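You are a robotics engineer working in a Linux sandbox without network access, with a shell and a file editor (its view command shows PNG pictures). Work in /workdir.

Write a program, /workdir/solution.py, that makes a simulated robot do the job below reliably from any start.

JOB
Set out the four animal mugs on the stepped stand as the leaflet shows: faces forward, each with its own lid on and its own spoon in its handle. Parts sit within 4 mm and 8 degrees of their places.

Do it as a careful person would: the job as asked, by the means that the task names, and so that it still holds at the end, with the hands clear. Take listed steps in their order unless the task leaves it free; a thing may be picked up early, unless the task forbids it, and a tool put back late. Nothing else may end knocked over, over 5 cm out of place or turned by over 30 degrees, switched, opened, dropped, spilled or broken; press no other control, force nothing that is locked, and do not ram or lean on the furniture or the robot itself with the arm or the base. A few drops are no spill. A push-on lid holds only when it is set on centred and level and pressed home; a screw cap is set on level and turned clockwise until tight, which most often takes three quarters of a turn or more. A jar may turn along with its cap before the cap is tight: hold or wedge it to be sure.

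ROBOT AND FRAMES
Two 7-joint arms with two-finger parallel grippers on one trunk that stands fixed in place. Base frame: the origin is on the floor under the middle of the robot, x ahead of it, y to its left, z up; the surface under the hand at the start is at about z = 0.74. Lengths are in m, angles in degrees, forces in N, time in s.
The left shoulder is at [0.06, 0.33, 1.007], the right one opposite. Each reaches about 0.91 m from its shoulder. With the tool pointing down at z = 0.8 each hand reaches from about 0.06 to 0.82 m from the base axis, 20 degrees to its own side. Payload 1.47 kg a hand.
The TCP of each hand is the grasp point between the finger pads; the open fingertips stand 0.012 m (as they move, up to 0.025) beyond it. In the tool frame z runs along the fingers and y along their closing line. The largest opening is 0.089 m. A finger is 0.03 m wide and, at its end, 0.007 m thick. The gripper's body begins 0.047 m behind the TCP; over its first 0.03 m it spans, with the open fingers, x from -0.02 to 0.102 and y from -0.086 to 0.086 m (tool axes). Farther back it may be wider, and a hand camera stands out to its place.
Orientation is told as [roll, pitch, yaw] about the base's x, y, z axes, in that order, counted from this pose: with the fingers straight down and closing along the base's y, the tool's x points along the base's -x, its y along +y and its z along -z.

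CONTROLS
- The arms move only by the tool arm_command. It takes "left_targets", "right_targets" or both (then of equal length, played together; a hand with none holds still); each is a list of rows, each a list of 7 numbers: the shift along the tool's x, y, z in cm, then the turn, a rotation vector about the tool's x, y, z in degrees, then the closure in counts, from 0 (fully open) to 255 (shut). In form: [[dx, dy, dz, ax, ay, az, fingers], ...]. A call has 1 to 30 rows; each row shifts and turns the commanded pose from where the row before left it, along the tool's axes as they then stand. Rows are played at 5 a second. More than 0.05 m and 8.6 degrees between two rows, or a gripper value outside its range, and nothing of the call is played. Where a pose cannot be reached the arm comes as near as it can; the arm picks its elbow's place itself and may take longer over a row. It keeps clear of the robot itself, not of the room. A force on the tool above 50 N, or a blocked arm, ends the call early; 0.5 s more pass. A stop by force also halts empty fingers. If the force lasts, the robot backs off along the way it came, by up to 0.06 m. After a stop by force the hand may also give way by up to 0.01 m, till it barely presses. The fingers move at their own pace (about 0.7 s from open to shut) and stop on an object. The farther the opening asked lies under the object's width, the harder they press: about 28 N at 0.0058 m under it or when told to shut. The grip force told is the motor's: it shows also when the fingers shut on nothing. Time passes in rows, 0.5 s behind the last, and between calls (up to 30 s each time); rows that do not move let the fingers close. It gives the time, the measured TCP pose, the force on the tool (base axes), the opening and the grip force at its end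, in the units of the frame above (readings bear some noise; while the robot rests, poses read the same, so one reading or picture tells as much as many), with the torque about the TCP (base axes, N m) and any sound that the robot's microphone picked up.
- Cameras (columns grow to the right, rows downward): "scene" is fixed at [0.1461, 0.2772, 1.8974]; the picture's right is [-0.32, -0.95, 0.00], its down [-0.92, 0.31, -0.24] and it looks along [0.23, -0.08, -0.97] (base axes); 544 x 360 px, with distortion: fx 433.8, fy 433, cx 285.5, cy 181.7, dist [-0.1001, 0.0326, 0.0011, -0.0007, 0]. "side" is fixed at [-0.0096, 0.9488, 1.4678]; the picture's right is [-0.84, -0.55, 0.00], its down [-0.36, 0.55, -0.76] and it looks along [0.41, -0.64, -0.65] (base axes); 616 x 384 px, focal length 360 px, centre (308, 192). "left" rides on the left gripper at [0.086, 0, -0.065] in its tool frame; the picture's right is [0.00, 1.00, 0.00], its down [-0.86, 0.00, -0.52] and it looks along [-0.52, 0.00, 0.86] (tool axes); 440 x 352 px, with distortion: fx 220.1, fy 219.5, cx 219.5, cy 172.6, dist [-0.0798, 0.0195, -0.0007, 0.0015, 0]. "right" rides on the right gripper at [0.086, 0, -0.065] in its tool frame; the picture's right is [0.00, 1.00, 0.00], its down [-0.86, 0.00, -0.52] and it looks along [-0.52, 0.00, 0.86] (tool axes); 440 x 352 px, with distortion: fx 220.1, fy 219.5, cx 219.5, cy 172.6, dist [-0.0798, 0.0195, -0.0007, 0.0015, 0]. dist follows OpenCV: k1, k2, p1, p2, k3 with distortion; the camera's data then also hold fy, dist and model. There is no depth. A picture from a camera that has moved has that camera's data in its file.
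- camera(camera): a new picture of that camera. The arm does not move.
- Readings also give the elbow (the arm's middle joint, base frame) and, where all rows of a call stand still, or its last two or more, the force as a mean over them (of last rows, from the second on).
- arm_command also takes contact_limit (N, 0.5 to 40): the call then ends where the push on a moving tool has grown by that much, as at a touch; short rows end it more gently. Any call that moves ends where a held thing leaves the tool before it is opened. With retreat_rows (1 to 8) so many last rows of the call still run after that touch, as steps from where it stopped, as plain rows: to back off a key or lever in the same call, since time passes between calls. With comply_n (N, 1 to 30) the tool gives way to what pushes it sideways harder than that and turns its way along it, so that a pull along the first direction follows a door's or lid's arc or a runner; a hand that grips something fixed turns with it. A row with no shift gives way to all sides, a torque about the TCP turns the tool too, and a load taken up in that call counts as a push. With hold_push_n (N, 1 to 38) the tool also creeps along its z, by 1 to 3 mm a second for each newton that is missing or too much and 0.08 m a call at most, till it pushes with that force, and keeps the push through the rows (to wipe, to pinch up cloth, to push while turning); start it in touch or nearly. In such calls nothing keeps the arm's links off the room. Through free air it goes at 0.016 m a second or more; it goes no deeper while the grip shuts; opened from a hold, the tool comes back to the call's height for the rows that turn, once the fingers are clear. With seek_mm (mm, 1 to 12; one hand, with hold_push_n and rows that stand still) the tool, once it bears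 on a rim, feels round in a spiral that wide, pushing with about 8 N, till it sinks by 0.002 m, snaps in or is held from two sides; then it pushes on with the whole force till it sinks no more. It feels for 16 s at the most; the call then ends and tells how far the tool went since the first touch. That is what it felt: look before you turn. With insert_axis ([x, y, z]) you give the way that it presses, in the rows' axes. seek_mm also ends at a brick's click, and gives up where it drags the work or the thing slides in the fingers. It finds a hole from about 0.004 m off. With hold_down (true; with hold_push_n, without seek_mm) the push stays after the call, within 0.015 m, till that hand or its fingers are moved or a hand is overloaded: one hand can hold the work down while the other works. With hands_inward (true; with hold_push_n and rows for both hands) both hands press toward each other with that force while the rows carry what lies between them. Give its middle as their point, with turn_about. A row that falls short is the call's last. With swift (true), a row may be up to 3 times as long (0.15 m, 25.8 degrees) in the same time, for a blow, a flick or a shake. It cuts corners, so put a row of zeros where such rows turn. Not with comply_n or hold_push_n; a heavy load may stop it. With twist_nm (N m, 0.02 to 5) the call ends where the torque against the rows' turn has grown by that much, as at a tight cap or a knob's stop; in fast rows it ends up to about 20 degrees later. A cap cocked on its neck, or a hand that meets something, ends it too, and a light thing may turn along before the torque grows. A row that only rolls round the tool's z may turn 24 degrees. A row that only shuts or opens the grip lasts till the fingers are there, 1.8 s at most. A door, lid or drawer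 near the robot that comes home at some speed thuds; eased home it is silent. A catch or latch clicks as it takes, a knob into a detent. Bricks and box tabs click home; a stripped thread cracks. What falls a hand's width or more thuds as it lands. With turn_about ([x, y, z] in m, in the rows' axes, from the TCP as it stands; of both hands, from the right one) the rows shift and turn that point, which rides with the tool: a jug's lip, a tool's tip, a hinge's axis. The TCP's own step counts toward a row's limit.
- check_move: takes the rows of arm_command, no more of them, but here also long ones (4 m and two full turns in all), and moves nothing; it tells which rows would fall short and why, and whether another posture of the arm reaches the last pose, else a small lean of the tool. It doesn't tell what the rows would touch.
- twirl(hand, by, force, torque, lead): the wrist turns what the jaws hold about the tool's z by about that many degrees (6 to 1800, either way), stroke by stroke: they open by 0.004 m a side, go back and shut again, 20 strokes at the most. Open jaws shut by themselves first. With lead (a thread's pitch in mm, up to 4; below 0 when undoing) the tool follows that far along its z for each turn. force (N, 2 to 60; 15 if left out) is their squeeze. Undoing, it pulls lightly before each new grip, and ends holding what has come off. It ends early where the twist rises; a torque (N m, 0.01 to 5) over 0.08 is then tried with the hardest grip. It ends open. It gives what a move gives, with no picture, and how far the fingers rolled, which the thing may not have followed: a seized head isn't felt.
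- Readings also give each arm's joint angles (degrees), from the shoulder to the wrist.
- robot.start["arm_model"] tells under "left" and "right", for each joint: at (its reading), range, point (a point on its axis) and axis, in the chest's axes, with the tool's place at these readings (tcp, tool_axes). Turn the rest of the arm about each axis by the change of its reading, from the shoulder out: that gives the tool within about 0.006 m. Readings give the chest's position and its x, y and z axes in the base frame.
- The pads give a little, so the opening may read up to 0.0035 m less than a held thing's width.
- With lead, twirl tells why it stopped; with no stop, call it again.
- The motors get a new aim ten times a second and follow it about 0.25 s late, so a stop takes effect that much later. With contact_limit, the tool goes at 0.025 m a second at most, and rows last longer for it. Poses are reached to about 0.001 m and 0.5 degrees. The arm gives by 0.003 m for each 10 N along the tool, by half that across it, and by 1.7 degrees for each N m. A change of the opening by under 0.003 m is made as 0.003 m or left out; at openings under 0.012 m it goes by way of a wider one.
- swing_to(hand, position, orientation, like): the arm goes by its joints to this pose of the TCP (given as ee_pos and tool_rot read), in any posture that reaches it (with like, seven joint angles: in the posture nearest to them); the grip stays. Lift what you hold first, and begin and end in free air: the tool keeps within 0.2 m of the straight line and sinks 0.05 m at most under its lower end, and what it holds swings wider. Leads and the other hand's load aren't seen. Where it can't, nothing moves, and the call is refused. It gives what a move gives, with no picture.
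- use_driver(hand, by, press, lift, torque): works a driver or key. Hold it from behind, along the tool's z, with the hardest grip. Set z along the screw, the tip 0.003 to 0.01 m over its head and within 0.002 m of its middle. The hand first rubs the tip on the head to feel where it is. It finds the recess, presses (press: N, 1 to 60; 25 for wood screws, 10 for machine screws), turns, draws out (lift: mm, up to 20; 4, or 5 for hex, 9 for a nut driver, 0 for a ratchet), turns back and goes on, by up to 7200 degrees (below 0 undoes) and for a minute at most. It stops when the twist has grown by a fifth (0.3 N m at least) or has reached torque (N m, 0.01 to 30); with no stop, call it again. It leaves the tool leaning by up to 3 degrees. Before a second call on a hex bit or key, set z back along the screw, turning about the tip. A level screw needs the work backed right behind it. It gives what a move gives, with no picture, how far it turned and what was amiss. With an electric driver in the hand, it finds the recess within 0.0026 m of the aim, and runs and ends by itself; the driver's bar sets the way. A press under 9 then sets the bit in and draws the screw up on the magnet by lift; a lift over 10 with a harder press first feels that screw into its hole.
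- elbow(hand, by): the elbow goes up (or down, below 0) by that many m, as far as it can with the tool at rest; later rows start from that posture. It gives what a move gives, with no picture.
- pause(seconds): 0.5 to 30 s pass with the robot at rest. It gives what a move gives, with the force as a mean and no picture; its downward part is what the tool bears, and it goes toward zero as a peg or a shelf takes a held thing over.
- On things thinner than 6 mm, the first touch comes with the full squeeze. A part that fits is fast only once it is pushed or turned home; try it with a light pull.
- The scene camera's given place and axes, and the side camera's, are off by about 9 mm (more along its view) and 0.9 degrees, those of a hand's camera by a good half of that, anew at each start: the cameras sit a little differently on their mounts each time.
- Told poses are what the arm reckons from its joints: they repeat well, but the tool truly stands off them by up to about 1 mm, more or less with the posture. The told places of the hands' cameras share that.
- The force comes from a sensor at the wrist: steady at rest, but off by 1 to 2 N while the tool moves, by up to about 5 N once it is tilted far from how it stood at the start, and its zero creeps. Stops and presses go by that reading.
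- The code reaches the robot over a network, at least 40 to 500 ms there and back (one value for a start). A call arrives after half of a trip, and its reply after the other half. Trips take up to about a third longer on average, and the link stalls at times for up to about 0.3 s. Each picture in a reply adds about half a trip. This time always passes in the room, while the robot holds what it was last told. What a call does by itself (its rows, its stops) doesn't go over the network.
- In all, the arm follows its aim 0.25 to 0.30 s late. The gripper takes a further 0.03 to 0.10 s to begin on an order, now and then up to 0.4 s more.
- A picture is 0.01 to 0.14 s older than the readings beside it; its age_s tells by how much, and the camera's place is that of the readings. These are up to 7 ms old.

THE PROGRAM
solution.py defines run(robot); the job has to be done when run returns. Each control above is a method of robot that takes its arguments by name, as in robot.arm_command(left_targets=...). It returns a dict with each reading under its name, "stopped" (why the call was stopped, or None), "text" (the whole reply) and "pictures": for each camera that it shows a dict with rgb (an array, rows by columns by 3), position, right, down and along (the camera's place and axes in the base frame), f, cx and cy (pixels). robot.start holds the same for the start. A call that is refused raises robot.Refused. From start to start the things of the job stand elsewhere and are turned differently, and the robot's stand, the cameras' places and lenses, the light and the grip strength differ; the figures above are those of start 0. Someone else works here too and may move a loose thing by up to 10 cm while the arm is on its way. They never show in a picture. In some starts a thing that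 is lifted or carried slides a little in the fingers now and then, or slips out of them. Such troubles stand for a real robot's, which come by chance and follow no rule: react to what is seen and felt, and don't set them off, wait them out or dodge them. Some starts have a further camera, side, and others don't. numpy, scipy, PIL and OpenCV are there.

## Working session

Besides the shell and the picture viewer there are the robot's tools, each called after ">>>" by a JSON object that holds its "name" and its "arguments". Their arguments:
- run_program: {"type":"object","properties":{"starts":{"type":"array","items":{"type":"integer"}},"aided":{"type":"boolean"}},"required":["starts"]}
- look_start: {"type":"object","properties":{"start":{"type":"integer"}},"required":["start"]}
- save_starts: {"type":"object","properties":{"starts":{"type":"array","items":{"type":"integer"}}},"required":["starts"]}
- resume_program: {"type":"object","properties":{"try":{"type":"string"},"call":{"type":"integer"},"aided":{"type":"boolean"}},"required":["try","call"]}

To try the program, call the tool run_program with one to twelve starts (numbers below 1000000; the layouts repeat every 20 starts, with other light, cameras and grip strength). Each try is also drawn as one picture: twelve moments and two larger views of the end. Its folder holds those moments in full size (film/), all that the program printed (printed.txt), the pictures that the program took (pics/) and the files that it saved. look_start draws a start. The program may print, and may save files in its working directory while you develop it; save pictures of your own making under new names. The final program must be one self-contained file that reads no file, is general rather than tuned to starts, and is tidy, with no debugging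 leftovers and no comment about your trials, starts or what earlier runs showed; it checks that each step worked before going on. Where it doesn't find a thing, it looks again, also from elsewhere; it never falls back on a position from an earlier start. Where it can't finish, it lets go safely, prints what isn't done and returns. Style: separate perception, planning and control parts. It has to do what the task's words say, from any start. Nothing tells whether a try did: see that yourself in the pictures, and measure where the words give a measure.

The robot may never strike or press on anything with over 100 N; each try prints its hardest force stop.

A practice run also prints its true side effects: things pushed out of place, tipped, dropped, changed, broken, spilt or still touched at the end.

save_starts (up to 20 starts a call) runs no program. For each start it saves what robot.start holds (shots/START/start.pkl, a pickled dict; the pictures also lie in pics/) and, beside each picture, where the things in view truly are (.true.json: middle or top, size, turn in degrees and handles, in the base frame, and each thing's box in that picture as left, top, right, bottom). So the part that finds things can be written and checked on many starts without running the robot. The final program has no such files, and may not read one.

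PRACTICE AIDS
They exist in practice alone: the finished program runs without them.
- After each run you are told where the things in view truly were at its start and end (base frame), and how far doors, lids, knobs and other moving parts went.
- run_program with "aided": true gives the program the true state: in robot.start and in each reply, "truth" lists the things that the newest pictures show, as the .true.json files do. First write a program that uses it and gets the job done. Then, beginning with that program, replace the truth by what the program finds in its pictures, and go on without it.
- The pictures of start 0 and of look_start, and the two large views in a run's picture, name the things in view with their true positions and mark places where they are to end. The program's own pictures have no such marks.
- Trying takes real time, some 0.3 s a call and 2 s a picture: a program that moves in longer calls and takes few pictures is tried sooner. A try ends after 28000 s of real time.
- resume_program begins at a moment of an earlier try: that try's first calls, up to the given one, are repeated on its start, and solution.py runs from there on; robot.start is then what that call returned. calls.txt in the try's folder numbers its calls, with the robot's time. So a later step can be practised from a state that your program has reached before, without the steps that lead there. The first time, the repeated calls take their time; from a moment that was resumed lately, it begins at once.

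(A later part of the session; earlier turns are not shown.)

```bash
cd /workdir && sed -n 420,710p src/b_perception.py
```

```text
        return np.array([sum(weight * self.gather(self.layer(tint, level + points[0, 2]), points, yaw)
                             for tint, weight, points in template) for yaw in yaws])

    def peaks(self, scores, yaws, count, level=TABLE, allowed=None):
        """The best few poses, well apart from each other, with their scores."""
        best, found = scores.max(0), []
        if allowed is not None:
            best[~allowed] = -np.inf
        for _ in range(count):
            row, column = np.unravel_index(best.argmax(), best.shape)
            if best[row, column] > 0:
                spot = self.spots[row, column]
                found.append((best[row, column], upright(*spot, level, yaws[scores[:, row, column].argmax()])))
                best[np.linalg.norm(self.spots - spot, axis=2) < 0.03] = -np.inf
        return found


# --- Which side of a lid is its front ----------------------------------------

# The marks on the front of the ears: how far they stand out, their half width and half height,
# and how they differ from the glaze in the logarithms of red, green and blue.
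MARKS = {"frog": (0.0052, 0.003, 0.004, (0, -1.6, 0)), "bunny": (0.004, 0.003, 0.004, (0, 1.4, 1.4)),
         "fox": (0.0045, 0.003, 0.004, (0, 0, 1.0)), "koala": (0.0061, 0.001, 0.003, (2.0, 2.0, 2.0))}
UNSEEN_MARKS = 0.55  # between a front's strength and a back's


def mark_strengths(view, lid, others):
    """How clearly each ear in sight bears a mark on the side that is turned to the camera; 1 is clear."""
    depth, width, height, contrast = MARKS[lid.animal]
    side = np.sign(carry(inverse(lid.pose), view.pose[:3, 3])[1])
    middle, flanks = grid((-0.3, 0.3), [0], (-0.4, 0, 0.4)), grid((-1.6, 1.6), [0], (-0.4, 0, 0.4))
    patches = grid(np.linspace(-0.0008, 0.0008, 5), [0], (-0.001, 0, 0.001))[:, None] + np.vstack(
        [middle, flanks]) * (width, 0, height)
    strengths = []
    for x in (-0.0284, 0.0284):
        points = carry(lid.pose, (patches + (x, side * depth, 0.022)).reshape(-1, 3))
        pixels = view.project(points).reshape(len(patches), -1, 2)
        if sample(view.free, pixels).min() > 0.99 and not hidden_by(
                [t for t in others if t is not lid], points, view.pose[:3, 3], -0.001).any():
            shade = np.log(sample(view.rgb, pixels) + 4) @ contrast
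            strengths.append((shade[:, :6].mean(1) - shade[:, 6:].mean(1)).max())
    return strengths


# --- Keeping the world up to date --------------------------------------------

def glaze_share(views, part, others):
    """The share of the part's visible surface that has its own tint."""
    own = seen = 0
    for view in views:
        eye = view.pose[:3, 3]
        ahead = [t for t in others if t is not part and (t.kind, part.kind) != ("stand", "mug")
                 and np.linalg.norm(t.pose[:3, 3] - eye) < np.linalg.norm(part.pose[:3, 3] - eye) + 0.02]
        hollow = [carry(inverse(view.pose) @ part.pose, circle(0, 0, MUG_HEIGHT, MUG_BORE, 24))] * (part.kind == "mug")
        weights = view.legible * (view.silhouette([part]) & ~view.silhouette(ahead) & ~view.cover(hollow))
        own, seen = own + (weights * view.tints[part.animal]).sum(), seen + weights.sum()
    return (own + 10) / (seen + 20)


def best_views(views, thing, count):
    """The views that show most of the thing."""
    sizes = [len(outline(view, thing)[0]) for view in views]
    return [views[i] for i in np.argsort(sizes)[::-1][:count] if sizes[i] > 10]


class Perception:
    """Finds and measures the things of a world in views."""
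    FACING_ROBOT = np.arange(-134, -45, 2) * DEG
    LEAST_MATCH = {"mug": 0.33, "lid": 0.28, "spoon": 0.12, "lying spoon": 0.25, "stand": 0.4, "block": 0.21}

    def __init__(self, world):
        self.world = world
        self.cameras = {"left": Camera(), "right": Camera()}
        self.table = None  # its outline

    def match(self, views, thing, span=0.0):
        """How well the pictures' edges bear the thing out, within a span of its pose: 0 by chance, 1 at best."""
        offsets = grid(spread(span, 0.001), spread(span, 0.001), [0])
        return edge_scores(views, thing, self.world.known(), offsets).max()

    def shows(self, views, thing):
        """Whether the thing, or a mug or lid on it, is seen where it is believed to be."""
        if thing.kind == "spoon":
            return any(self.match([view], thing, 0.003) > self.LEAST_MATCH["spoon"]
                       and glaze_share([view], thing, self.world.known()) > 0.25 for view in views)
        return self.match(views, thing, 0.003) > self.LEAST_MATCH[thing.kind] or any(
            self.shows(views, rider) for rider in self.world.riders(thing) if rider.kind != "spoon")

    def belies(self, view, thing):
        """Whether a view shows enough of a thing's place to tell that it is not there."""
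        return len(outline(view, thing, self.world.known())[0]) > 40 and self.match([view], thing, 0.003) < 0.16

    def refine(self, views, thing, doubts, span, turns):
        """Fits a standing thing within a span of its believed pose, turned by one of the turns; gives its match."""
        views, others = best_views(views, thing, 5), self.world.known()
        if not views:
            return 0.0
        step = max(0.001, min(apart(view.pose, thing.pose)[0] / view.focal for view in views))
        offsets = grid(*(spread(min(span, 3 * doubt), step) for doubt in doubts[:2]), [0]) @ thing.pose[:3, :3].T
        if thing.kind == "lid":
            align(views, thing, others, offsets, [0])
            fit(views, {thing: UNTURNED}, others, reaches=(2,))
            offsets = np.zeros((1, 3))
        align(views, thing, others, offsets, turns if doubts[5] > DEG else [0])
        fit(views, {thing: doubts}, others)
        return self.match(views, thing)

    def register(self, views):
        """Shifts the display to where the views show the stand, so that their own errors cancel within it."""
        stand, before = self.world.stand, self.world.stand.pose
        fit(views, {stand: UNTURNED}, self.world.known(), reaches=(3, 2, 1.5, 1.5))
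        after, stand.pose = stand.pose, before
        self.world.move(stand, after)

    def measure(self, views, thing, doubts=STANDING):
        """Corrects the pose of a standing thing; tells whether it is there."""
        if self.world.on_display(thing):
            self.register(views)
        before = thing.pose
        self.refine(views, thing, doubts, 0.006, range(-12, 13, 3))
        found, after, thing.pose = self.shows(views, thing), thing.pose, before
        if found:
            self.world.move(thing, after)
        return found

    def recognise(self, views, thing):
        """Whether the thing is still there; one that stands bare and free is measured too."""
        if thing.kind in ("spoon", "stand") or (thing.kind == "mug" and self.world.riders(thing)):
            return self.shows(views, thing)
        return self.measure(views, thing)

    def measure_held(self, view, part, tool):
        """Corrects the pose of a held part, which may have slid between the pads."""
        before, others = part.pose, self.world.known()
        pivot = carry(inverse(part.pose), tool[:3, 3])
        if "spoon" in part.kind:
            doubts = HELD_EDGE_ON if part.kind == "spoon" else HELD
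            fit([view], {part: doubts}, others, reaches=(4, 3, 2, 1.5), pivot=pivot)
        else:
            offsets = grid(spread(0.005, 0.001), spread(0.001, 0.001), spread(0.016, 0.001)) @ tool[:3, :3].T
            align([view], part, others, offsets, range(-9, 10, 3))
            fit([view], {part: HELD}, others, reaches=(5, 4, 3, 2, 1.5), pivot=pivot)
        if self.match([view], part) < self.LEAST_MATCH[part.kind]:
            part.pose = before

    def choose(self, views, thing, peaks, span=0.01, least=0.3):
        """Gives the thing the pose, out of those that its tints suggest, that fits best; if any does."""
        found, turns = [(least, None)], range(0, 180, 4) if thing.kind == "lid" else range(-12, 13, 2)
        peaks = sorted(peaks, key=lambda peak: -peak[0])[:6]
        for score, thing.pose in peaks:
            if score > 0.6 * peaks[0][0]:
                match = self.refine(views, thing, STANDING, span, turns)
                if match > 0.6 * self.LEAST_MATCH.get(thing.kind, 0):
                    found.append((np.sqrt(match * min(score, 1)), thing.pose))
        thing.pose = max(found, key=lambda pair: pair[0])[1]
        return thing.pose is not None

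    def on_table(self, chart, margin):
        mask = np.zeros(chart.spots.shape[:2], np.uint8)
        cv2.fillConvexPoly(mask, ((self.table - chart.low) / chart.CELL).round().astype(np.int32), 1)
        return cv2.distanceTransform(mask, cv2.DIST_L2, 3) * chart.CELL > margin

    def room(self, chart, thing, level):
        """The spots within the arms' reach where a thing could rest at a level without being inside another."""
        points, others = np.insert(chart.spots, 2, level, axis=2)[:, :, None], self.world.known([thing])
        near = np.linalg.norm(points[..., :2] - self.world.shoulders[:, :2], axis=3).min(2) < ARM_REACH
        borne = self.on_table(chart, 0.01) if level == TABLE else clearance(points, others, table=False) < 0.003
        return near & borne & (clearance(points + 0.03 * UP, others, table=False) > 0.022)

    def find_table(self, views):
        chart = Chart(views)
        wood = cv2.morphologyEx((chart.layer("wood", TABLE) > 0.5).astype(np.uint8), cv2.MORPH_OPEN, np.ones((3, 3)))
        joined = cv2.morphologyEx(wood, cv2.MORPH_CLOSE, np.ones((9, 9)))
        count, labels, sizes, _ = cv2.connectedComponentsWithStats(joined)
        if count < 2:
            raise Setback("the table is not in sight")
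        top = chart.spots[labels == 1 + np.argmax(sizes[1:, cv2.CC_STAT_AREA])]
        self.table = cv2.boxPoints(cv2.minAreaRect(top.astype(np.float32)))

    def find_stand(self, views):
        """Finds the stand, and by it roughly how cameras sit that are not calibrated yet."""
        stand, chart, yaws = self.world.stand, Chart(views), np.arange(0, 360, 4) * DEG
        cameras = [camera for camera in self.cameras.values() if not camera.calibrated]
        for _, stand.pose in chart.peaks(chart.scores(template_of("stand", None), yaws), yaws, 1,
                                         allowed=self.on_table(chart, 0.08)):
            fit(views, {stand: STANDING}, cameras=cameras, reaches=(10, 8, 6, 4, 3, 2))
            if self.match(views, stand) < 0.25:
                stand.pose = None
                for camera in cameras:
                    camera.mount = np.eye(4)

    def find_backdrop(self, views, thing):
        """Finds the leaflet or the carton, which the hands have to keep clear of."""
        chart = Chart(views, masked=self.world.known())
        scores = chart.scores(template_of(thing.kind, None), self.FACING_ROBOT)
        self.choose(views, thing, chart.peaks(scores, self.FACING_ROBOT, 2, allowed=self.on_table(chart, 0.06)))

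    def find_part(self, views, part, spot=None):
        """Finds an upright mug or lid, anywhere or around a spot. A lid may be on its mug."""
        mug, lid = (self.world.part(kind, part.animal) for kind in ("mug", "lid"))
        chart = Chart(views, spot)
        rests = [(level, self.room(chart, part, level)) for level in (TABLE, TABLE + LOW_STEP, TABLE + HIGH_STEP)]
        if part is lid and mug.pose is not None:
            rests.append((mug.pose[2, 3] + LID_SEAT, np.linalg.norm(chart.spots - mug.pose[:2, 3], axis=2) < 0.008))
        elif part is lid and spot is not None:
            rests += [(level + LID_SEAT, room) for level, room in rests]
        template, yaws = template_of(part.kind, part.animal), np.arange(0, 1 if part is lid else 360, 10) * DEG
        peaks = [peak for level, room in rests if room.any()
                 for peak in chart.peaks(chart.scores(template, yaws, level), yaws, 4, level, room)]
        if part is mug and lid.pose is not None and lid.pose[2, 3] > TABLE + HIGH_STEP + 0.001:
            peaks = [(1.0, lid.pose @ shift(z=-LID_SEAT) @ turn(z=yaw)) for yaw in (0, np.pi)]
        self.choose(views, part, peaks)

    def find_spoons(self, views):
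        """Finds the block by its row of spoons, and which spoon stands where in it."""
        block, spoons = self.world.block, [t for t in self.world.missing() if t.kind == "spoon"]
        chart = Chart(views, masked=self.world.known([block]))
        singles = [chart.scores(template_of("spoon", p.animal), [0], TABLE + SOCKET_FLOOR)[0] for p in spoons]
        sockets = grid(SOCKETS, [0], [0])

        def seating(pose):
            """For a block at a pose: each spoon, the socket that suits it best, and how well."""
            cells = (carry(pose, sockets)[None, :, :2] - chart.low) / chart.CELL
            fits = np.array([sample(cv2.dilate(single, np.ones((3, 3))), cells)[0] for single in singles]).clip(0)
            return [(spoons[i], SOCKETS[j], fits[i, j]) for i, j in zip(*linear_sum_assignment(-np.sqrt(fits)))]

        if block.pose is None:
            any_spoon = np.sqrt(np.max(singles, axis=0).clip(0))
            scores = np.array([chart.gather(any_spoon, sockets, yaw) for yaw in self.FACING_ROBOT])
            peaks = [(np.mean([np.sqrt(seat[2]) for seat in seating(pose)]) ** 2, pose) for _, pose in chart.peaks(
                scores, self.FACING_ROBOT, 12, allowed=self.room(chart, block, TABLE))]
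            if not self.choose(views, block, peaks, span=0.006, least=0.2):
                return
        for spoon, socket, score in seating(block.pose):
            spoon.pose = block.pose @ shift(socket, 0, SOCKET_FLOOR) @ turn(x=SPOON_LEAN)
            if score < 0.12 or not self.shows(views, spoon):
                spoon.pose = None

    def find_in_handles(self, views, spoon):
        for spoon.pose in self.world.empty_handles():
            if self.match(views, spoon, 0.002) > 2 * self.LEAST_MATCH["spoon"] and self.shows(views, spoon):
                return
        spoon.pose = None

    def find_fallen_spoons(self, views, spot=None):
        """Finds missing spoons that lie flat on the table, anywhere or around a spot."""
        yaws = np.arange(0, 360, 10) * DEG
        for spoon in [thing for thing in self.world.missing() if thing.kind == "lying spoon"]:
            chart = Chart(views, spot, masked=self.world.known())
            scores = chart.scores(template_of(spoon.kind, spoon.animal), yaws)
            self.choose(views, spoon, chart.peaks(scores, yaws, 4, allowed=self.on_table(chart, 0.01)), least=0.4)

    def find_missing(self, views, spot=None):
        """Looks in the views for whatever has no known place, anywhere or around a spot."""
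        world = self.world
        if self.table is None:
            self.find_table(views)
        if world.stand.pose is None:
            self.find_stand(views)
        for thing in (world.leaflet, world.carton):
            if thing.pose is None:
                self.find_backdrop(views, thing)
        for kind, animal in itertools.product(("lid", "mug"), ("frog", "bunny", "fox", "koala")):
            if world.part(kind, animal).pose is None:
                self.find_part(views, world.part(kind, animal), spot)
        for thing in world.missing():
            if thing.kind == "spoon" and world.block.pose is not None:
                self.find_in_handles(views, thing)
        if any(thing.kind == "spoon" for thing in world.missing()):
            self.find_spoons(views)

    def calibrate(self, views):
        """Fits the cameras' mounts together with the things that have clear edges, and drops what does not fit."""
        world = self.world
        things = [t for t in world.known() if t.kind in ("stand", "mug", "lid")]
        fit(views, {t: STANDING for t in things}, world.known(), list(self.cameras.values()),
            reaches=(5, 3, 2, 1.5, 1.5))
        for camera in self.cameras.values():
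            camera.calibrated = True
        for thing in things:
            if thing.animal and not self.shows(best_views(views, thing, 5), thing):
                thing.pose = None
        if world.block.pose is not None:
            self.measure(views, world.block)
```

```bash
cd /workdir && cat src/c_planning.py src/d_control.py
```

```text
# =============================================================================
# Planning
# =============================================================================

class Arm:
    """Kinematics of one arm, solved with the upper arm's roll held at zero."""

    def __init__(self, model, chest):
        self.zero = np.radians(model["at"])
        self.limits = np.radians(model["range"]) + np.array([6, -6]) * DEG
        self.limits[3, 0] = 32 * DEG  # the elbow stays bent, so that short moves stay precise
        self.points = np.array(model["point"]) + chest
        self.axes = unit(np.array(model["axis"], float))
        self.cross = np.array([np.cross(np.eye(3), axis) for axis in self.axes])
        self.tool = shift(*(np.array(model["tcp"]) + chest))
        self.tool[:3, :3] = Rotation.from_matrix(np.array(model["tool_axes"]).T).as_matrix()
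        self.shoulder = self.points[0]
        self.sense = np.sign(self.axes[0, 2])

    def forward(self, joints):
        """Tool poses, and each joint's point and axis, for rows of joint angles."""
        moved = np.tile(np.eye(4), (len(joints), 1, 1))
        points, axes = [], []
        for j, (point, axis, cross) in enumerate(zip(self.points, self.axes, self.cross)):
            points.append(carry(moved, point))
            axes.append(moved[:, :3, :3] @ axis)
            angle = (joints[:, j] - self.zero[j])[:, None, None]
            step = np.tile(np.eye(4), (len(joints), 1, 1))
            step[:, :3, :3] += np.sin(angle) * cross + (1 - np.cos(angle)) * (cross @ cross)
            step[:, :3, 3] = point - step[:, :3, :3] @ point
            moved = moved @ step
        return moved @ self.tool, np.stack(points, 1), np.stack(axes, 1)

    def solve(self, poses, seed=None):
        """Joint angles for a stack of tool poses, and which of them are within reach."""
        joints = np.zeros((len(poses), 7))
        if seed is None:
            wrist = carry(poses, np.array([0, 0, -0.247])) - self.shoulder
            bearing = np.arctan2(wrist[:, 1], wrist[:, 0])
            yaw = np.arctan2(-poses[:, 0, 1], poses[:, 1, 1])
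            joints[:] = 0, 0.2, 0, 1.9, 0, 1.1, 0
            joints[:, 0] = self.sense * bearing
            joints[:, 6] = self.sense * wrap(np.pi - yaw + bearing)
        else:
            joints[:] = seed
        miss = np.ones(len(poses))
        busy = np.arange(len(poses))
        for _ in range(25):
            tool, points, axes = self.forward(joints[busy])
            error = np.c_[poses[busy, :3, 3] - tool[:, :3, 3],
                          0.3 * rotvec_of(poses[busy] @ inverse(tool))]
            miss[busy] = np.linalg.norm(error, axis=1)
            rates = np.concatenate([np.cross(axes, tool[:, None, :3, 3] - points), 0.3 * axes], 2)
            rates[:, 2] = 0
            normal = rates.transpose(0, 2, 1) @ rates + 1e-4 * np.eye(6)
            step = (rates @ np.linalg.solve(normal, error[..., None]))[..., 0]
            joints[busy] += step / np.maximum(1, np.abs(step).max(1, keepdims=True) / 0.4)
            busy = busy[miss[busy] > 1e-4]
            if not len(busy):
                break
        if seed is None:
            joints[:, 6] = wrap(joints[:, 6])
        return joints, (miss < 5e-4) & self.allows(joints)

    def allows(self, joints):
        within = ((joints > self.limits[:, 0]) & (joints < self.limits[:, 1])).all(1)
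        unfolded = (joints[:, 3] < 166 * DEG) & (joints[:, 5] > 8 * DEG) & (np.abs(joints[:, 4]) < 95 * DEG)
        return within & unfolded


def hand_points(opening):
    """Points on the hand in the tool frame: the fingers and the bulk behind them."""
    fingers = [finger_points(opening, side) for side in (-1, 1)]
    palm = grid((-0.03, 0, 0.03), (-0.04, -0.02, 0, 0.02, 0.04), (-0.06,))
    camera = grid((0.045, 0.064, 0.083, 0.102), (-0.024, -0.008, 0.008, 0.024), (-0.047, -0.09))
    wrist = [circle(0, 0, z, 0.055, 10) for z in (-0.09, -0.12, -0.16, -0.2, -0.25)]
    return np.vstack([*fingers, palm, camera, *wrist])


def solid_points(kind):
    """Points on the outside of a part, in its frame."""
    points = []
    for frame, half, rounding in SOLIDS[kind]:
        around = circle(0, 0, 0, 1, 16 if half[0] > 0.02 else 8)
        around[:, :2] = np.sign(np.round(around[:, :2], 6)) * (half[:2] - rounding) + around[:, :2] * rounding
        levels = np.linspace(-half[2], half[2], 2 + int(half[2] / 0.012))
        points += [carry(frame, around + z * UP) for z in levels]
    return np.vstack(points)


@dataclass(frozen=True)
class Handling:
    """How a kind of part is handled."""
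    width: float  # between the pads
    opening: float  # of the fingers on the way in and out
    draw: float  # straight way up that frees the fingers from it, or it from its holder
    insert: float  # straight way down into its seat
    stand_off: float  # above the grasp, where the hand looks before it goes in
    hover: float  # above the goal, where it looks before it sets the part down


HANDLING = {"mug": Handling(0.073, WIDE_OPEN, 0.04, 0.012, 0.08, 0.03),
            "lid": Handling(0.017, 0.040, 0.03, 0.014, 0.07, 0.045),
            "spoon": Handling(0.0063, 0.028, 0.038, 0.057, 0.06, 0.078),
            "lying spoon": Handling(0.0063, 0.031, 0.055, 0.038, 0.08, 0.05)}


@dataclass(eq=False)
class Grasp:
    tool: np.ndarray  # the tool's pose in the part's frame
    cost: float


def grasps_of(kind):
    """The ways to take a part: a spot on it is brought to a spot on the pads. The angles are in degrees."""
    def grasp(spot, yaw, lean, pad, cost):
        tool = shift(*spot) @ turn(z=yaw * DEG) @ turn(y=lean * DEG) @ FINGERS_DOWN @ shift(*-np.array(pad))
        return Grasp(tool, cost + abs(lean) / 12)

    tip = tip_reach(HANDLING[kind].width)
    leans = (0, -12, 12, -24, 24, -36, 36)
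    if kind == "mug":
        return [grasp(0.060 * UP, yaw + side, lean, (0, 0, 0), 0.5 * (side == 0) + abs(yaw) / 60)
                for yaw in range(-50, 51, 10) for side in (180, 0) for lean in leans]
    if kind == "lid":
        return [grasp(0.030 * UP, yaw + side, lean, (lean / 6000, 0, tip - 0.008), abs(yaw) / 12)
                for yaw in (0, -12, 12) for side in (180, 0) for lean in leans]
    if kind == "spoon":
        hiding = 20  # from this lean on, the fingers hide the hole from the camera
        return [grasp(0.095 * UP, side, lean, (0, 0, tip - 0.012), 0.3 * (side == 180) + 1.5 * (lean > hiding))
                for side in (180, 0) for lean in leans + (-6, 6, -18, 18, -30, 30, -44, 44)]
    # A lying spoon is taken by its stem. To stand it up, the hand leans, and grips with the pads' lowest corners.
    return [grasp((0, y, 0.0033), 90 * side, lean * side, (-0.0135 * side * (lean > 0), 0, tip - 0.0018), -lean / 12)
            for side in (1, -1) for y, lean in ((0, 0), (-0.02, 0), (-0.04, 0), (0.01, 24), (0.01, 36), (0.01, 45))]


@dataclass
class Transfer:
    side: str
    grasp: Grasp
    goal: np.ndarray
    cost: float


def look_pose(target, yaw, elevation, distance, pitch=0.0):
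    """The tool pose whose camera sees the target along yaw and down by elevation; pitch lifts the fingers."""
    camera = turn(z=yaw) @ turn(y=elevation + CAMERA_TILT - 90 * DEG) @ FINGERS_DOWN @ CAMERA_ON_TOOL
    camera[:3, 3] = target
    return camera @ shift(z=-distance) @ turn(x=-pitch) @ inverse(CAMERA_ON_TOOL)


def tool_pose(x, y, z, yaw, lean=0):
    """A tool pose with the fingers down or leaning toward the camera; the angles are in degrees."""
    return upright(x, y, z, yaw * DEG) @ turn(y=lean * DEG) @ FINGERS_DOWN


# Where each hand waits while the other works, and from where it overlooks the table, high above all on it.
PARKING = {"left": tool_pose(0.22, 0.68, 1.13, 200), "right": tool_pose(0.22, -0.66, 1.13, 150)}
OVERVIEWS = {
    "right": [tool_pose(0.30, -0.08, 1.18, 0, 3), tool_pose(0.42, 0.05, 1.18, -90, 6),
              tool_pose(0.55, -0.22, 1.2, 180, 26), tool_pose(0.50, 0.02, 1.2, 180, 26)],
    "left": [tool_pose(0.30, 0.26, 1.18, 20, 3), tool_pose(0.30, 0.58, 1.18, 5, 3),
             tool_pose(0.55, 0.64, 1.2, 180, 26), tool_pose(0.55, 0.40, 1.2, 180, 26),
             tool_pose(0.50, 0.15, 1.2, 180, 26), tool_pose(0.42, -0.05, 1.18, 130, 26)],
}


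@dataclass
class Sight:
    """A wish for a view; see look_pose. `slack` is the play in yaw, and the subject does not count as in the way."""
    target: np.ndarray
    yaw: float
    elevation: float
    distance: float
    pitch: float = 0.0
    slack: float = 40 * DEG
    subject: tuple = None


class Planner:
    TRAVEL_GAP = 0.022
    GRASP_GAP = 0.003

    def __init__(self, world, arms):
        self.world, self.arms = world, arms

    def rate(self, side, part, grasps, pose, rise):
        """What each grasp costs with the part at a pose and up to `rise` above it; inf if it is no good."""
        arm = self.arms[side]
        tools = pose @ np.array([g.tool for g in grasps])
        low, good = arm.solve(tools)
        high, reached = arm.solve(shift(z=rise) @ tools, low)
        good &= reached
        cost = np.full(len(grasps), np.inf)
        if good.any():
            handling, others = HANDLING[part.kind], self.world.known([part])
            gap, lowest = 1.0, 0.005 * (part.kind == "lying spoon")  # the fingers all but touch what it lies on
            for opening, heights in ((handling.opening, np.linspace(lowest, rise, 3)), (handling.width, (lowest,))):
                for z in heights:
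                    gap = np.minimum(gap, clearance(carry(shift(z=z) @ tools[good], hand_points(opening)), others))
            stretch = np.maximum(0, 1 - np.minimum(low, high)[good, 3] / (62 * DEG))
            wound = np.maximum(0, np.abs(low[good, 6]) / (150 * DEG) - 1)
            cramped = np.maximum(0, 1 - gap / 0.015)
            cost[good] = np.where(gap > self.GRASP_GAP, 6 * stretch + 15 * wound + 5 * cramped ** 2, np.inf)
        return cost

    def rate_pick(self, side, part, grasps, pose):
        return self.rate(side, part, grasps, pose, self.draw_of(part.kind, pose))

    def rate_place(self, side, part, grasps, pose):
        return self.rate(side, part, grasps, pose, max(HANDLING[part.kind].insert, HANDLING[part.kind].draw))

    @staticmethod
    def draw_of(kind, pose):
        """How far a part is lifted straight up; a spoon sits deeper in a handle than in the block."""
        seated = kind == "spoon" and pose[2, 3] > TABLE + LOW_STEP
        return HANDLING[kind].insert if seated else HANDLING[kind].draw

    def above(self, side, tool, least, wish):
        """A pose `wish` above the tool's; at the arm's limit, one that is lower or nearer the shoulder."""
        arm = self.arms[side]
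        inward = unit((arm.shoulder - tool[:3, 3]) * (1, 1, 0))
        steps = grid(np.linspace(max(wish, least), least, 4), (0, 0.25, 0.5, -0.25))
        poses = np.array([shift(*(z * UP + k * (z - least) * inward)) @ tool for z, k in steps])
        good = arm.solve(poses)[1]
        return poses[np.argmax(good)] if good.any() else poses[-1]

    def transfer(self, part, goals, handicaps):
        """The best way to bring a part to one of the goals, or else to a spot from where that can be done."""
        grasps = grasps_of(part.kind)
        own = np.array([g.cost for g in grasps])
        picks = {s: own + self.rate_pick(s, part, grasps, part.pose) for s in self.arms}
        places = {s: np.array([self.rate_place(s, part, grasps, goal) for goal in goals]) for s in self.arms}
        options = [Transfer(s, grasps[np.argmin(costs)], goal, costs.min() + handicaps[s])
                   for s in self.arms for goal, costs in zip(goals, picks[s] + places[s])]
        best = min(options, key=lambda option: option.cost)
        if not np.isfinite(best.cost):
            best = self.relay(part, grasps, picks, {s: own + places[s].min(0) for s in self.arms}) or best
        if not np.isfinite(best.cost):
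            raise Setback(f"no way to bring the {part} to its place")
        return best

    def free_spots(self, part):
        """Spots where a part can wait: empty handles for a spoon, else room amid the things on the table."""
        others = self.world.known([part])
        if part.kind == "spoon":
            return np.array([seat[:3, 3] for seat in self.world.empty_handles()]).reshape(-1, 3)
        corners = np.array([t.pose[:2, 3] for t in self.world.known() if t.kind != "arm base"], np.float32)
        outline = cv2.convexHull(corners)
        spots = grid(*(np.arange(lo, hi, 0.03) for lo, hi in zip(corners.min(0), corners.max(0))), [TABLE])
        spots = spots[[cv2.pointPolygonTest(outline, (float(x), float(y)), False) > 0 for x, y, _ in spots]]
        room = np.vstack([circle(0, 0, z, r, 12) for z in (0.012, 0.06) for r in (0.015, 0.045)])
        return spots[clearance(spots[:, None] + room, others, table=False) > 0.03]

    def relay(self, part, grasps, picks, places):
        """A transfer to a spot on the table from where one of the arms can finish."""
        spots = self.free_spots(part)
        options = []
        for first, second in itertools.product(self.arms, repeat=2):
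            ins = [i for i in np.argsort(picks[first])[:4] if np.isfinite(picks[first][i])]
            outs = [i for i in np.argsort(places[second])[:4] if np.isfinite(places[second][i])]
            if not (ins and outs):
                continue
            strain = sum(np.abs(np.linalg.norm((spots - self.arms[s].shoulder)[:, :2], axis=1) - 0.45)
                         for s in (first, second))
            easiest = spots[np.argsort(strain)[:12]]
            for spot, yaw in itertools.product(easiest[::1 + len(easiest) // 5], np.arange(6) * 60 * DEG):
                pose = upright(*spot, yaw)
                down = picks[first][ins] + self.rate_place(first, part, [grasps[i] for i in ins], pose)
                on = places[second][outs] + self.rate_pick(second, part, [grasps[i] for i in outs], pose)
                options.append(Transfer(first, grasps[ins[np.argmin(down)]], pose, down.min() + on.min()))
        return min(options, key=lambda option: option.cost, default=None)

    def viewpoints(self, sight, handicaps):
        """Arms and free poses with a clear sight of the target, the most like the wish first."""
        changes = grid(np.linspace(-sight.slack, sight.slack, 9), np.array([0, 10, 20, 30, -10]) * DEG,
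                       (0, 0.04, 0.09, 0.15))
        poses = np.array([look_pose(sight.target, sight.yaw + a, sight.elevation + e, sight.distance + d, sight.pitch)
                          for a, e, d in changes])
        good = clearance(carry(poses, hand_points(WIDE_OPEN)), self.world.known()) > 0.028
        costs = np.abs(changes) @ (1, 1.5, 6)
        if sight.subject is not None:
            eyes = (poses @ CAMERA_ON_TOOL)[:, None, None, :3, 3]
            ends = np.vstack([circle(*sight.target, 0.03, 6), sight.target])[:, None]
            lines = ends + (eyes - ends) * np.linspace(0.05, 0.8, 30)[:, None]
            blocked = (clearance(lines, self.world.known(sight.subject), table=False) < 0.002).mean(1)
            good &= blocked < 0.5
            costs += 4 * blocked
        options = [(costs[i] + handicap / 5, side, poses[i]) for side, handicap in handicaps.items()
                   for i in np.flatnonzero(good & self.arms[side].solve(poses)[1])]
        return [option[1:] for option in sorted(options, key=lambda option: option[0])]

    def route(self, side, start, joints, goal, points, without=(), stride=70 * DEG):
        """A low, clear way: straight up, swings by the joints of up to a stride each, straight down to the goal.

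        Returns the tool poses at its corners, each with the joints that it is swung to
        or None for a straight move.
        """
        arm, things = self.arms[side], self.world.known(without)
        goal_joints, reached = arm.solve(goal[None])
        if not reached[0]:
            raise Setback(f"the {side} arm cannot reach that pose")

        def gap_of(poses):
            return clearance(carry(poses, points), things).min()

        def exits(pose, seed):
            """Poses above a pose, to or from which a straight move is clear."""
            inward = unit((arm.shoulder - pose[:3, 3]) * (1, 1, 0))
            steps = grid((0, 0.02, 0.04, 0.06, 0.09, 0.12, 0.16, 0.2, 0.25, 0.3), (0, 0.3, -0.3))
            poses = np.array([shift(*(z * (UP + k * inward))) @ pose for z, k in steps])
            solved, good = arm.solve(poses, seed)
            least = min(gap_of(pose[None]) - 0.001, 0.012)
            found = {}
            for (z, _), via, angles in zip(steps[good], poses[good], solved[good]):
                if z not in found and gap_of(blend(pose, via, np.linspace(0, 1, 2 + int(z / 0.02)))) > least:
                    found[z] = z, via, angles
            return list(found.values()) or [(0.0, pose, seed)]

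        def swing(a, b):
            count = 3 + int(np.abs((b - a) * (1, 1, 1, 1, 0.4, 0.4, 0.25)).max() / 0.035)
            return arm.forward(np.linspace(a, b, count))[0]

        best = None
        pairs = itertools.product(exits(start, joints), exits(goal, goal_joints[0]))
        for out, into in sorted(pairs, key=lambda pair: pair[0][0] + pair[1][0]):
            gap = gap_of(swing(out[2], into[2]))
            if best is None or gap > best[0]:
                best = gap, [out, into]
            if gap > self.TRAVEL_GAP:
                break
        gap, (out, into) = best
        stops = [out[2], into[2]]
        if gap < self.TRAVEL_GAP:
            for lean, bend in ((-15, 115), (-35, 125)):
                between = (out[2] + into[2]) / 2
                between[1:6] = np.array([lean, 0, bend, 0, 180 + lean - bend]) * DEG
                detour = min(gap_of(swing(out[2], between)), gap_of(swing(between, into[2])))
                if detour > gap:
                    gap, stops = detour, [out[2], between, into[2]]
        if gap < 0.008:
            raise Setback(f"no clear way for the {side} hand")
        corners = [(out[1], None)] if out[0] else []
        for a, b in zip(stops, stops[1:]):
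            legs = np.linspace(a, b, 2 + int(np.abs((b - a) * (1, 1, 1, 1, 0.5, 0.5, 0.5)).max() / stride))[1:]
            corners += zip(arm.forward(legs)[0], legs)
        corners[-1] = into[1], into[2]
        return corners + ([(goal, None)] if into[0] else [])


# =============================================================================
# Control
# =============================================================================

class Hand:
    """One arm and its gripper. Rows continue from the commanded pose, so that is tracked."""

    def __init__(self, robot, side):
        self.robot, self.side = robot, side
        self.reply = robot.start
        self.aim = self.pose
        self.counts = 0
        self.parked = False

    def reading(self, name):
        return self.reply[f"{self.side}_{name}"]

    @property
    def pose(self):
        pose = shift(*self.reading("ee_pos"))
        pose[:3, :3] = Rotation.from_euler("xyz", self.reading("tool_rot"), degrees=True).as_matrix()
        return pose @ FINGERS_DOWN

    @property
    def joints(self):
        return np.radians(self.reading("joint angles"))

    @property
    def width(self):
        return self.reading("grip_width")

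    @property
    def force(self):
        return np.array(self.reply.get(f"{self.side}_mean force", self.reading("wrist_force")))

    def call(self, control, **arguments):
        try:
            self.reply = getattr(self.robot, control)(**arguments)
        except self.robot.Refused as refusal:
            raise Refusal(f"the {self.side} arm refused {control}: {refusal}") from None
        return self.reply["stopped"]

    def settle(self):
        self.call("pause", seconds=0.5)

    def rows_to(self, goal, stride):
        distance, angle = apart(self.aim, goal)
        count = int(max(distance / stride, angle / (8 * DEG))) + 1
        poses = blend(self.aim, goal, np.linspace(0, 1, count + 1))
        steps = inverse(poses[:-1]) @ poses[1:]
        return np.c_[100 * steps[:, :3, 3], np.degrees(rotvec_of(steps)), np.full(count, self.counts)].tolist()

    def slide(self, goal, stride=0.03, touch=None, rest=True):
        """Moves straight to a pose. With `touch` (N) it ends at a contact; tells whether it met one."""
        rows = self.rows_to(goal, stride) + [[0, 0, 0, 0, 0, 0, self.counts]] * (2 if rest else 0)
        limit = {"contact_limit": touch} if touch else {}
        self.parked = False
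        for first in range(0, len(rows), 30):
            stopped = self.call("arm_command", **{f"{self.side}_targets": rows[first:first + 30]}, **limit)
            if stopped:
                self.settle()
                self.aim = self.on_line(goal)
                if touch and "force" in stopped:
                    return True
                raise Setback(f"the {self.side} hand was stopped: {stopped}")
        self.arrive(goal)
        return False

    def on_line(self, goal):
        """Where the commanded pose lies after a stop: on its line, as far along as the tool got."""
        way = (goal - self.aim)[:3, 3]
        share = np.clip((self.pose - self.aim)[:3, 3] @ way / max(way @ way, 1e-9), 0, 1)
        aim = blend(self.aim, goal, [share])[0]
        distance, angle = apart(aim, self.pose)
        return aim if distance < 0.002 and angle < 1.5 * DEG else self.pose

    def arrive(self, goal):
        self.aim = goal
        distance, angle = apart(goal, self.pose)
        if distance > 0.008 or angle > 4 * DEG:
            self.settle()
            distance, angle = apart(goal, self.pose)
            if distance > 0.005 or angle > 3 * DEG:
                self.aim = self.pose
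                raise Setback(f"the {self.side} hand fell short of its pose")

    def swing(self, goal, joints):
        orientation = Rotation.from_matrix((goal @ FINGERS_DOWN)[:3, :3]).as_euler("xyz", degrees=True)
        self.parked = False
        stopped = self.call("swing_to", hand=self.side, position=goal[:3, 3].tolist(),
                            orientation=orientation.tolist(), like=np.degrees(joints).tolist())
        if stopped:
            self.settle()
            self.aim = self.pose
            raise Setback(f"the {self.side} hand was stopped: {stopped}")
        self.arrive(goal)

    def follow(self, corners):
        """Goes along a planned route and comes to rest."""
        for pose, joints in corners:
            if joints is None:
                self.slide(pose, stride=0.04, rest=False)
            else:
                self.swing(pose, joints)
        self.settle()

    def set_opening(self, opening):
        counts = int(round(255 * (1 - opening / WIDE_OPEN)))
        if counts != self.counts:
            self.counts = counts
            self.call("arm_command", **{f"{self.side}_targets": [[0, 0, 0, 0, 0, 0, counts]]})

    def picture(self):
        return self.robot.camera(camera=self.side)["pictures"][self.side]
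```

```bash
cd /workdir && cat src/e_job.py
```

```text
# =============================================================================
# The job
# =============================================================================

class Rig:
    """The two hands with their cameras; one works while the other waits aside."""

    def __init__(self, robot):
        self.hands = {side: Hand(robot, side) for side in ("left", "right")}
        chest = np.array(robot.start["chest position"])
        arms = {side: Arm(robot.start["arm_model"][side], chest) for side in self.hands}
        self.world = World([arm.shoulder for arm in arms.values()])
        self.planner, self.perception = Planner(self.world, arms), Perception(self.world)
        self.glare = dict.fromkeys(self.hands, 0.0)

    def handicaps(self):
        """What speaks against each hand: that it is parked, or that its pictures are washed out."""
        return {side: hand.parked + 6 * ramp(self.glare[side], 0.1, 0.3) for side, hand in self.hands.items()}

    def fly(self, hand, goal, load=None):
        points = hand_points(hand.width)
        if load:
            points = np.vstack([points, carry(inverse(hand.pose) @ load.pose, solid_points(load.kind))])
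        try:
            hand.follow(self.planner.route(hand.side, hand.aim, hand.joints, goal, points, [load]))
        except Refusal:
            hand.follow(self.planner.route(hand.side, hand.aim, hand.joints, goal, points, [load], 20 * DEG))

    def park(self, hand):
        if not hand.parked:
            self.fly(hand, PARKING[hand.side])
            hand.parked = True

    def rise(self):
        """Lifts the working hand above all that may have come near it."""
        for hand in self.hands.values():
            if not hand.parked:
                with contextlib.suppress(Setback):
                    hand.slide(self.planner.above(hand.side, hand.aim, 0, TABLE + 0.2 - hand.aim[2, 3]))

    def visit(self, hand, goal, opening=WIDE_OPEN):
        """Takes an empty hand to a pose, where it looks. The fingers are as narrow as may be on the way."""
        for other in self.hands.values():
            if other is not hand:
                self.park(other)
        if opening < hand.width:
            hand.set_opening(opening)
        self.fly(hand, goal)
        hand.set_opening(opening)
        return self.look(hand)

    def look(self, hand):
        view = View(self.perception.cameras[hand.side], hand.picture(), hand.width)
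        self.glare[hand.side] += 0.3 * (1 - view.legible.sum() / view.free.sum() - self.glare[hand.side])
        return view

    def look_at(self, sight, side=None):
        """A list with one view that is like the wished one, or with none if there is no such view."""
        handicaps = {side: 0} if side else self.handicaps()
        for side, pose in self.planner.viewpoints(sight, handicaps)[:24:6]:
            with contextlib.suppress(Setback):
                return [self.visit(self.hands[side], pose)]
        return []


class Scout:
    """Chooses where to look, until what is needed has been seen."""

    def __init__(self, rig):
        self.rig, self.world, self.perception = rig, rig.world, rig.perception
        self.faced = set()  # the lids whose front is known
        self.checked = set()  # pairs of a part and a neighbour that has been searched for on its account

    def overlook(self):
        views = []
        for side, poses in OVERVIEWS.items():
            for pose in poses:
                with contextlib.suppress(Setback):
                    views.append(self.rig.visit(self.rig.hands[side], pose))
        if not views:
            raise Setback("no hand can look over the table")
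        return views

    def comb(self, views):
        """Looks at the table patch by patch, from other sides, for as long as something is missing."""
        for yaw, x in ((45, 0.35), (200, 0.6), (-60, 0.5)):
            if not self.world.missing():
                return
            for y in (-0.25, 0.05, 0.35, 0.65):
                views += self.rig.look_at(Sight(np.array([x, y, TABLE]), yaw * DEG, 70 * DEG, 0.46))
            self.perception.find_missing(views)

    def survey(self):
        """Finds all things and calibrates the cameras on them."""
        views = self.overlook()
        self.perception.find_missing(views)
        if self.world.stand.pose is None or self.world.leaflet.pose is None:
            self.comb(views)
        if self.world.stand.pose is None:
            raise Setback("the stand is nowhere to be seen")
        spots = np.array([part.pose[:3, 3] for part in self.world.known() if part.kind in ("lid", "stand")])
        for side, target in (("left", self.world.stand.pose[:3, 3] + 0.04 * UP), ("right", spots.mean(0))):
            for yaw in (90, 180, 270, 0):
                views += self.rig.look_at(Sight(target, yaw * DEG, 60 * DEG, 0.36), side)
        self.perception.calibrate(views)
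        self.perception.find_missing(views)
        self.comb(views)

    def find_again(self, thing, spot):
        """Searches for a thing that may have left its place: around a spot at first, then everywhere."""
        def update(near):
            if thing.pose is not None and not self.perception.recognise(views, thing):
                self.forget(thing)
            self.perception.find_missing(views, near)
            if "spoon" in thing.kind or near is None:
                self.perception.find_fallen_spoons(views, near)

        self.rig.rise()
        views, lost_before = [], set(self.world.missing())
        for yaw in (0, 90, 180, 270):
            views += self.rig.look_at(Sight(np.append(spot, TABLE + 0.06), yaw * DEG, 62 * DEG, 0.32))
            if len(views) > 1:
                update(spot)
                if lost_before.issuperset(self.world.missing()):
                    return
        views += self.overlook()
        update(None)
        self.comb(views)
        update(None)

    def forget(self, thing):
        for rider in self.world.riders(thing):
            self.forget(rider)
        self.faced.discard(thing)
        thing.pose = None

    def look_at_face(self, part, height, distance, pitch=0.0, behind=False):
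        """Looks at the front or the back of a part."""
        yaw = yaw_of(part.pose) + (270 if behind else 90) * DEG
        subject = part, self.world.support(part, part.pose)
        sight = Sight(part.pose[:3, 3] + height * UP, yaw, 48 * DEG, distance, pitch, 32 * DEG, subject)
        views = self.rig.look_at(sight)
        for view in views:
            self.mind_neighbours(view, part)
        return views

    def mind_neighbours(self, view, part):
        """Checks in a view that the things around a part are where they were."""
        for thing in self.world.known([part]):
            if (thing.kind in ("mug", "lid", "block") and apart(thing.pose, part.pose)[0] < 0.25
                    and (part, thing) not in self.checked and self.perception.belies(view, thing)):
                self.checked.add((part, thing))
                raise Astray(thing)

    def study_lid(self, lid):
        """Tells a lid's front from its back by the marks on its ears."""
        marks = {False: [], True: []}
        for distance, behind in itertools.product((0.12, 0.17), marks):
            for view in self.look_at_face(lid, 0.02, distance, 20 * DEG, behind):
                if not self.perception.measure([view], lid):
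                    raise Astray(lid)
                marks[behind] += mark_strengths(view, lid, self.world.known())
            front, back = (np.mean(strengths or UNSEEN_MARKS) for strengths in marks.values())
            if all(marks.values()) and abs(front - back) > 0.3:
                break
        if not any(marks.values()):
            raise Setback(f"the ears of the {lid} are not in sight")
        if back > front:
            lid.pose = lid.pose @ turn(z=np.pi)
        self.faced.add(lid)

    def study_spoon(self, spoon):
        """Sees a spoon and its holder from the side that the hand's own view does not show."""
        holder = self.world.support(spoon, spoon.pose)
        for behind in (False, True):
            views = self.look_at_face(spoon, 0.06, 0.22, behind=behind)
            if views and not self.perception.recognise(views, holder):
                raise Astray(holder)
            if self.perception.shows(views, spoon):
                return
        raise Astray(spoon)

    def study(self, part):
        """Takes the views that a part needs before it is picked up."""
        if part.kind == "lid" and part not in self.faced:
            self.study_lid(part)
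        elif part.kind == "spoon":
            self.study_spoon(part)
        elif part.kind in ("lying spoon", "block") and part.pose is not None:
            views = self.look_at_face(part, 0.01, 0.2) + self.look_at_face(part, 0.01, 0.2, behind=True)
            if not self.perception.measure(views, part):
                raise Astray(part)

    def confirm(self, view, part):
        """Checks in a hand's view from above that a part is where it is believed to be, and measures it."""
        if part.kind != "spoon" and not self.perception.measure(
                [view], part, UNTURNED if part.kind == "lid" else STANDING):
            raise Astray(part)
        self.mind_neighbours(view, part)

    def verify(self, hand, part):
        """Measures a part that a hand has just set down; where it seems off, with a second view."""
        if part.kind == "lying spoon" and tilt_of(part.pose) > 45 * DEG:
            lying, part = part, self.world.part("spoon", part.animal)
            part.pose, lying.pose = lying.pose @ LAID, None
        if "spoon" in part.kind:
            self.study(part)
            return
        views = [self.rig.look(hand)] if part.kind == "mug" else self.look_at_face(part, 0.02, 0.2, 10 * DEG)
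        if not self.perception.measure(views, part) or self.world.misfit(part) > NEAT:
            views += self.look_at_face(part, 0.03, 0.2, 10 * DEG, behind=part.kind == "lid")
            if not self.perception.measure(views, part):
                raise Astray(part)

    def review(self):
        """Looks the display over from the front and the back; gives the parts that neither view shows."""
        stand = self.world.stand
        if stand.pose is None:
            raise Setback("the stand is nowhere to be seen")
        views = [view for yaw in (90, 270) for view in self.rig.look_at(
            Sight(stand.pose[:3, 3] + 0.09 * UP, yaw_of(stand.pose) + yaw * DEG, 55 * DEG, 0.3))]
        return [part for part in self.world.parts
                if part.pose is not None and not any(self.perception.shows([view], part) for view in views)]


class Handler:
    """Picks parts up and sets them down, checking each step."""
    PROBES = (0, 0.003, -0.003, 0.0055, -0.0055)  # along the line of sight, where a held spoon's tip is unsure

    def __init__(self, rig, scout):
        self.rig, self.scout = rig, scout
        self.world, self.planner, self.perception = rig.world, rig.planner, rig.perception
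        self.grip = None  # the held part's pose in the tool frame
        self.tries = collections.Counter()  # how often each hand has gone for each part

    def move(self, part, goals):
        """Brings a part to one of the goals, or to a spot on the way there."""
        handicaps = {side: handicap + self.tries[part, side] ** 2 / 2 for side, handicap in self.rig.handicaps().items()}
        transfer = self.planner.transfer(part, goals, handicaps)
        hand = self.rig.hands[transfer.side]
        self.tries[part, hand.side] += 1
        self.reach_for(hand, part, transfer.grasp.tool)
        origin = part.pose
        try:
            self.lift(hand, part)
            self.set_down(hand, part, transfer.goal)
        except Exception:
            self.put_back(hand, part, origin)
            raise
        self.let_go(hand, part)
        self.scout.verify(hand, part)

    def reach_for(self, hand, part, grasp):
        """Brings the open fingers around a part, with a look before and after the way down."""
        handling, draw = HANDLING[part.kind], self.planner.draw_of(part.kind, part.pose)
        stand_off = self.planner.above(hand.side, part.pose @ grasp, draw, handling.stand_off)
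        self.scout.confirm(self.rig.visit(hand, stand_off, handling.opening), part)
        hand.slide(shift(z=draw) @ part.pose @ grasp, rest=False)
        try:
            touched = hand.slide(part.pose @ grasp, touch=5)
            self.scout.confirm(self.rig.look(hand), part)
            distance, angle = apart(hand.aim, part.pose @ grasp)
            if touched or distance > 0.003 or angle > 6 * DEG:
                raise Setback(f"the fingers did not come around the {part}")
        except Setback:
            self.withdraw(hand, part)
            raise

    def holds(self, hand, part):
        return abs(hand.width - HANDLING[part.kind].width) < 0.0035

    def lift(self, hand, part):
        self.grip = inverse(hand.pose) @ part.pose
        hand.set_opening(0)
        if not self.holds(hand, part):
            raise Astray(part)
        hand.slide(shift(z=self.planner.draw_of(part.kind, part.pose)) @ hand.aim, stride=0.015)

    def watch(self, hand, part):
        """Checks that a part is still held, and measures how."""
        part.pose = hand.pose @ self.grip
        if not self.holds(hand, part):
            raise Astray(part)
        view = self.rig.look(hand)
        self.perception.measure_held(view, part, hand.pose)
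        self.grip = inverse(hand.pose) @ part.pose
        return view

    def set_down(self, hand, part, goal):
        """Carries a held part to a goal and lowers it until it is felt and seen to sit there."""
        handling, base = HANDLING[part.kind], self.world.support(part, goal)
        part.pose = hand.pose @ self.grip
        hover = self.planner.above(hand.side, goal @ inverse(self.grip), handling.insert, handling.hover)
        self.rig.fly(hand, hover, part)
        for probe in self.PROBES if "spoon" in part.kind else (0, 0, 0):
            view = self.watch(hand, part)
            if base is not None:
                goal = self.seat_on(view, base, goal)
            touched = self.lower(hand, part, shift(*(probe * np.cross(hand.aim[:3, 1], UP))) @ goal)
            if touched and part.kind == "mug" and level_error(goal, part.pose, TUBE_X) > 0.0012:
                touched = self.lower(hand, part, goal)  # its hold shows best where it touches down
            if touched and self.sits(part, goal):
                part.pose = goal if "spoon" in part.kind else upright(*part.pose[:2, 3], goal[2, 3], yaw_of(part.pose))
                return
            hand.slide(shift(z=(goal - part.pose)[2, 3] + handling.insert) @ hand.aim, stride=0.015, rest=False)
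            hand.slide(hover)
        raise Setback(f"the {part} does not go into its seat")

    def seat_on(self, view, base, goal):
        """The goal on a base, as the view from above it shows the base."""
        seat = inverse(base.pose) @ goal
        if base is self.world.stand:
            self.perception.register([view])
        else:
            self.perception.measure([view], base, UNTURNED)
        if self.perception.belies(view, base):
            raise Astray(base)
        return base.pose @ seat

    def lower(self, hand, part, goal):
        """Lowers a held part straight onto a goal; tells whether it touched anything."""
        aim = goal @ inverse(part.pose) @ hand.aim
        hand.slide(shift(z=HANDLING[part.kind].insert) @ aim)
        touched = hand.slide(shift(z=-0.012) @ aim, stride=0.003, touch=2.5)
        self.watch(hand, part)
        return touched

    @staticmethod
    def sits(part, goal):
        height, twist = (part.pose - goal)[2, 3], yaw_of(inverse(goal) @ part.pose)
        if "spoon" in part.kind:
            return -0.006 < height < 0.018  # deep enough in its hole to slide home
        return level_error(goal, part.pose) < 0.002 and abs(height) < 0.0035 and abs(twist) < 3 * DEG

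    def put_back(self, hand, part, origin):
        """After a setback, returns the part to where it came from, or else lowers it onto what is below."""
        hand.settle()
        if self.holds(hand, part):
            try:
                self.set_down(hand, part, origin)
                self.let_go(hand, part)
                return
            except Setback:
                if self.holds(hand, part):
                    with contextlib.suppress(Setback):
                        hand.slide(shift(z=TABLE - hand.aim[2, 3]) @ hand.aim, stride=0.004, touch=2.5)
        part.pose = origin
        self.scout.faced.discard(part)
        self.let_go(hand, part)
        raise Astray(part, hand.pose)

    def let_go(self, hand, part):
        hand.set_opening(HANDLING[part.kind].opening)
        self.withdraw(hand, part)

    def withdraw(self, hand, part):
        handling = HANDLING[part.kind]
        hand.slide(shift(z=handling.draw) @ hand.aim, rest=False)
        hand.slide(self.planner.above(hand.side, hand.aim, 0, handling.stand_off - handling.draw))


class Job:
    """Sets the parts out in the leaflet's order, and puts right what has gone wrong."""
    ATTEMPTS = 6
    PASSABLE = 0.9  # the share of the tolerance that will do where a part does not come out neater

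    def __init__(self, robot):
        self.rig = Rig(robot)
        self.world, self.scout = self.rig.world, Scout(self.rig)
        self.handler = Handler(self.rig, self.scout)
        self.homes = {}  # from where each part was first taken
        self.troubles = {}  # what last went wrong with each part

    def in_place(self, part, share=1.0):
        """Whether a part has been seen in its place, within a share of the tolerance."""
        return self.world.misfit(part) < share and (part.kind != "lid" or part in self.scout.faced)

    def set_out(self, part, share):
        """Works on a part until it is in its place; the first attempts aim at a share of the tolerance."""
        for attempt in range(self.ATTEMPTS):
            base = self.world.base_of(part)
            ready = base.pose is not None if part.kind == "mug" else self.in_place(base)
            if not ready or part in self.world.missing() or self.in_place(
                    part, share if attempt < 3 else self.PASSABLE):
                return
            try:
                if part.pose is None:
                    self.put_aside(self.world.part("lying spoon", part.animal))
                    continue
                for rider in self.world.riders(part)[::-1]:
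                    self.put_aside(rider)
                self.scout.study(part)
                if not self.in_place(part, share):
                    self.homes.setdefault(part, part.pose)
                    self.handler.move(part, [self.world.goal_of(part)])
            except Astray as astray:
                self.scout.find_again(astray.thing, astray.spot)
            except Setback as setback:
                self.troubles[part] = setback

    def put_aside(self, part):
        """Returns a lid to where it came from, or stands a spoon in the block."""
        self.scout.study(part)
        if part.kind == "lid":
            goals = [self.homes[part]]
        elif part.kind == "spoon":
            goals = self.world.empty_sockets()
        else:
            self.scout.study(self.world.block)
            goals = [seat @ turn(z=yaw * DEG) @ inverse(LAID)
                     for seat in self.world.empty_sockets()[:2] for yaw in range(0, 360, 30)]
        if not goals:
            raise Setback("the block is nowhere to be seen")
        self.handler.move(part, goals)

    def run(self):
        self.scout.survey()
        for share in (NEAT, self.PASSABLE, self.PASSABLE):
            for part in self.world.parts:
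                self.set_out(part, share)
            for part in self.scout.review():
                if part.pose is not None:
                    self.scout.find_again(part, part.pose[:2, 3])
            if all(self.in_place(part) for part in self.world.parts):
                return

    def finish(self):
        for hand in self.rig.hands.values():
            with contextlib.suppress(Setback):
                self.rig.park(hand)
        undone = [part for part in self.world.parts if not self.in_place(part)]
        for part in undone:
            reason = "not found" if part in self.world.missing() else self.troubles.get(part, "not set out")
            print(f"Not in place: the {part} ({reason})")
        if not undone:
            print("All parts are in their places.")


def run(robot):
    job = Job(robot)
    try:
        job.run()
    except Exception as trouble:
        print(f"Cannot go on: {trouble}")
    job.finish()
```

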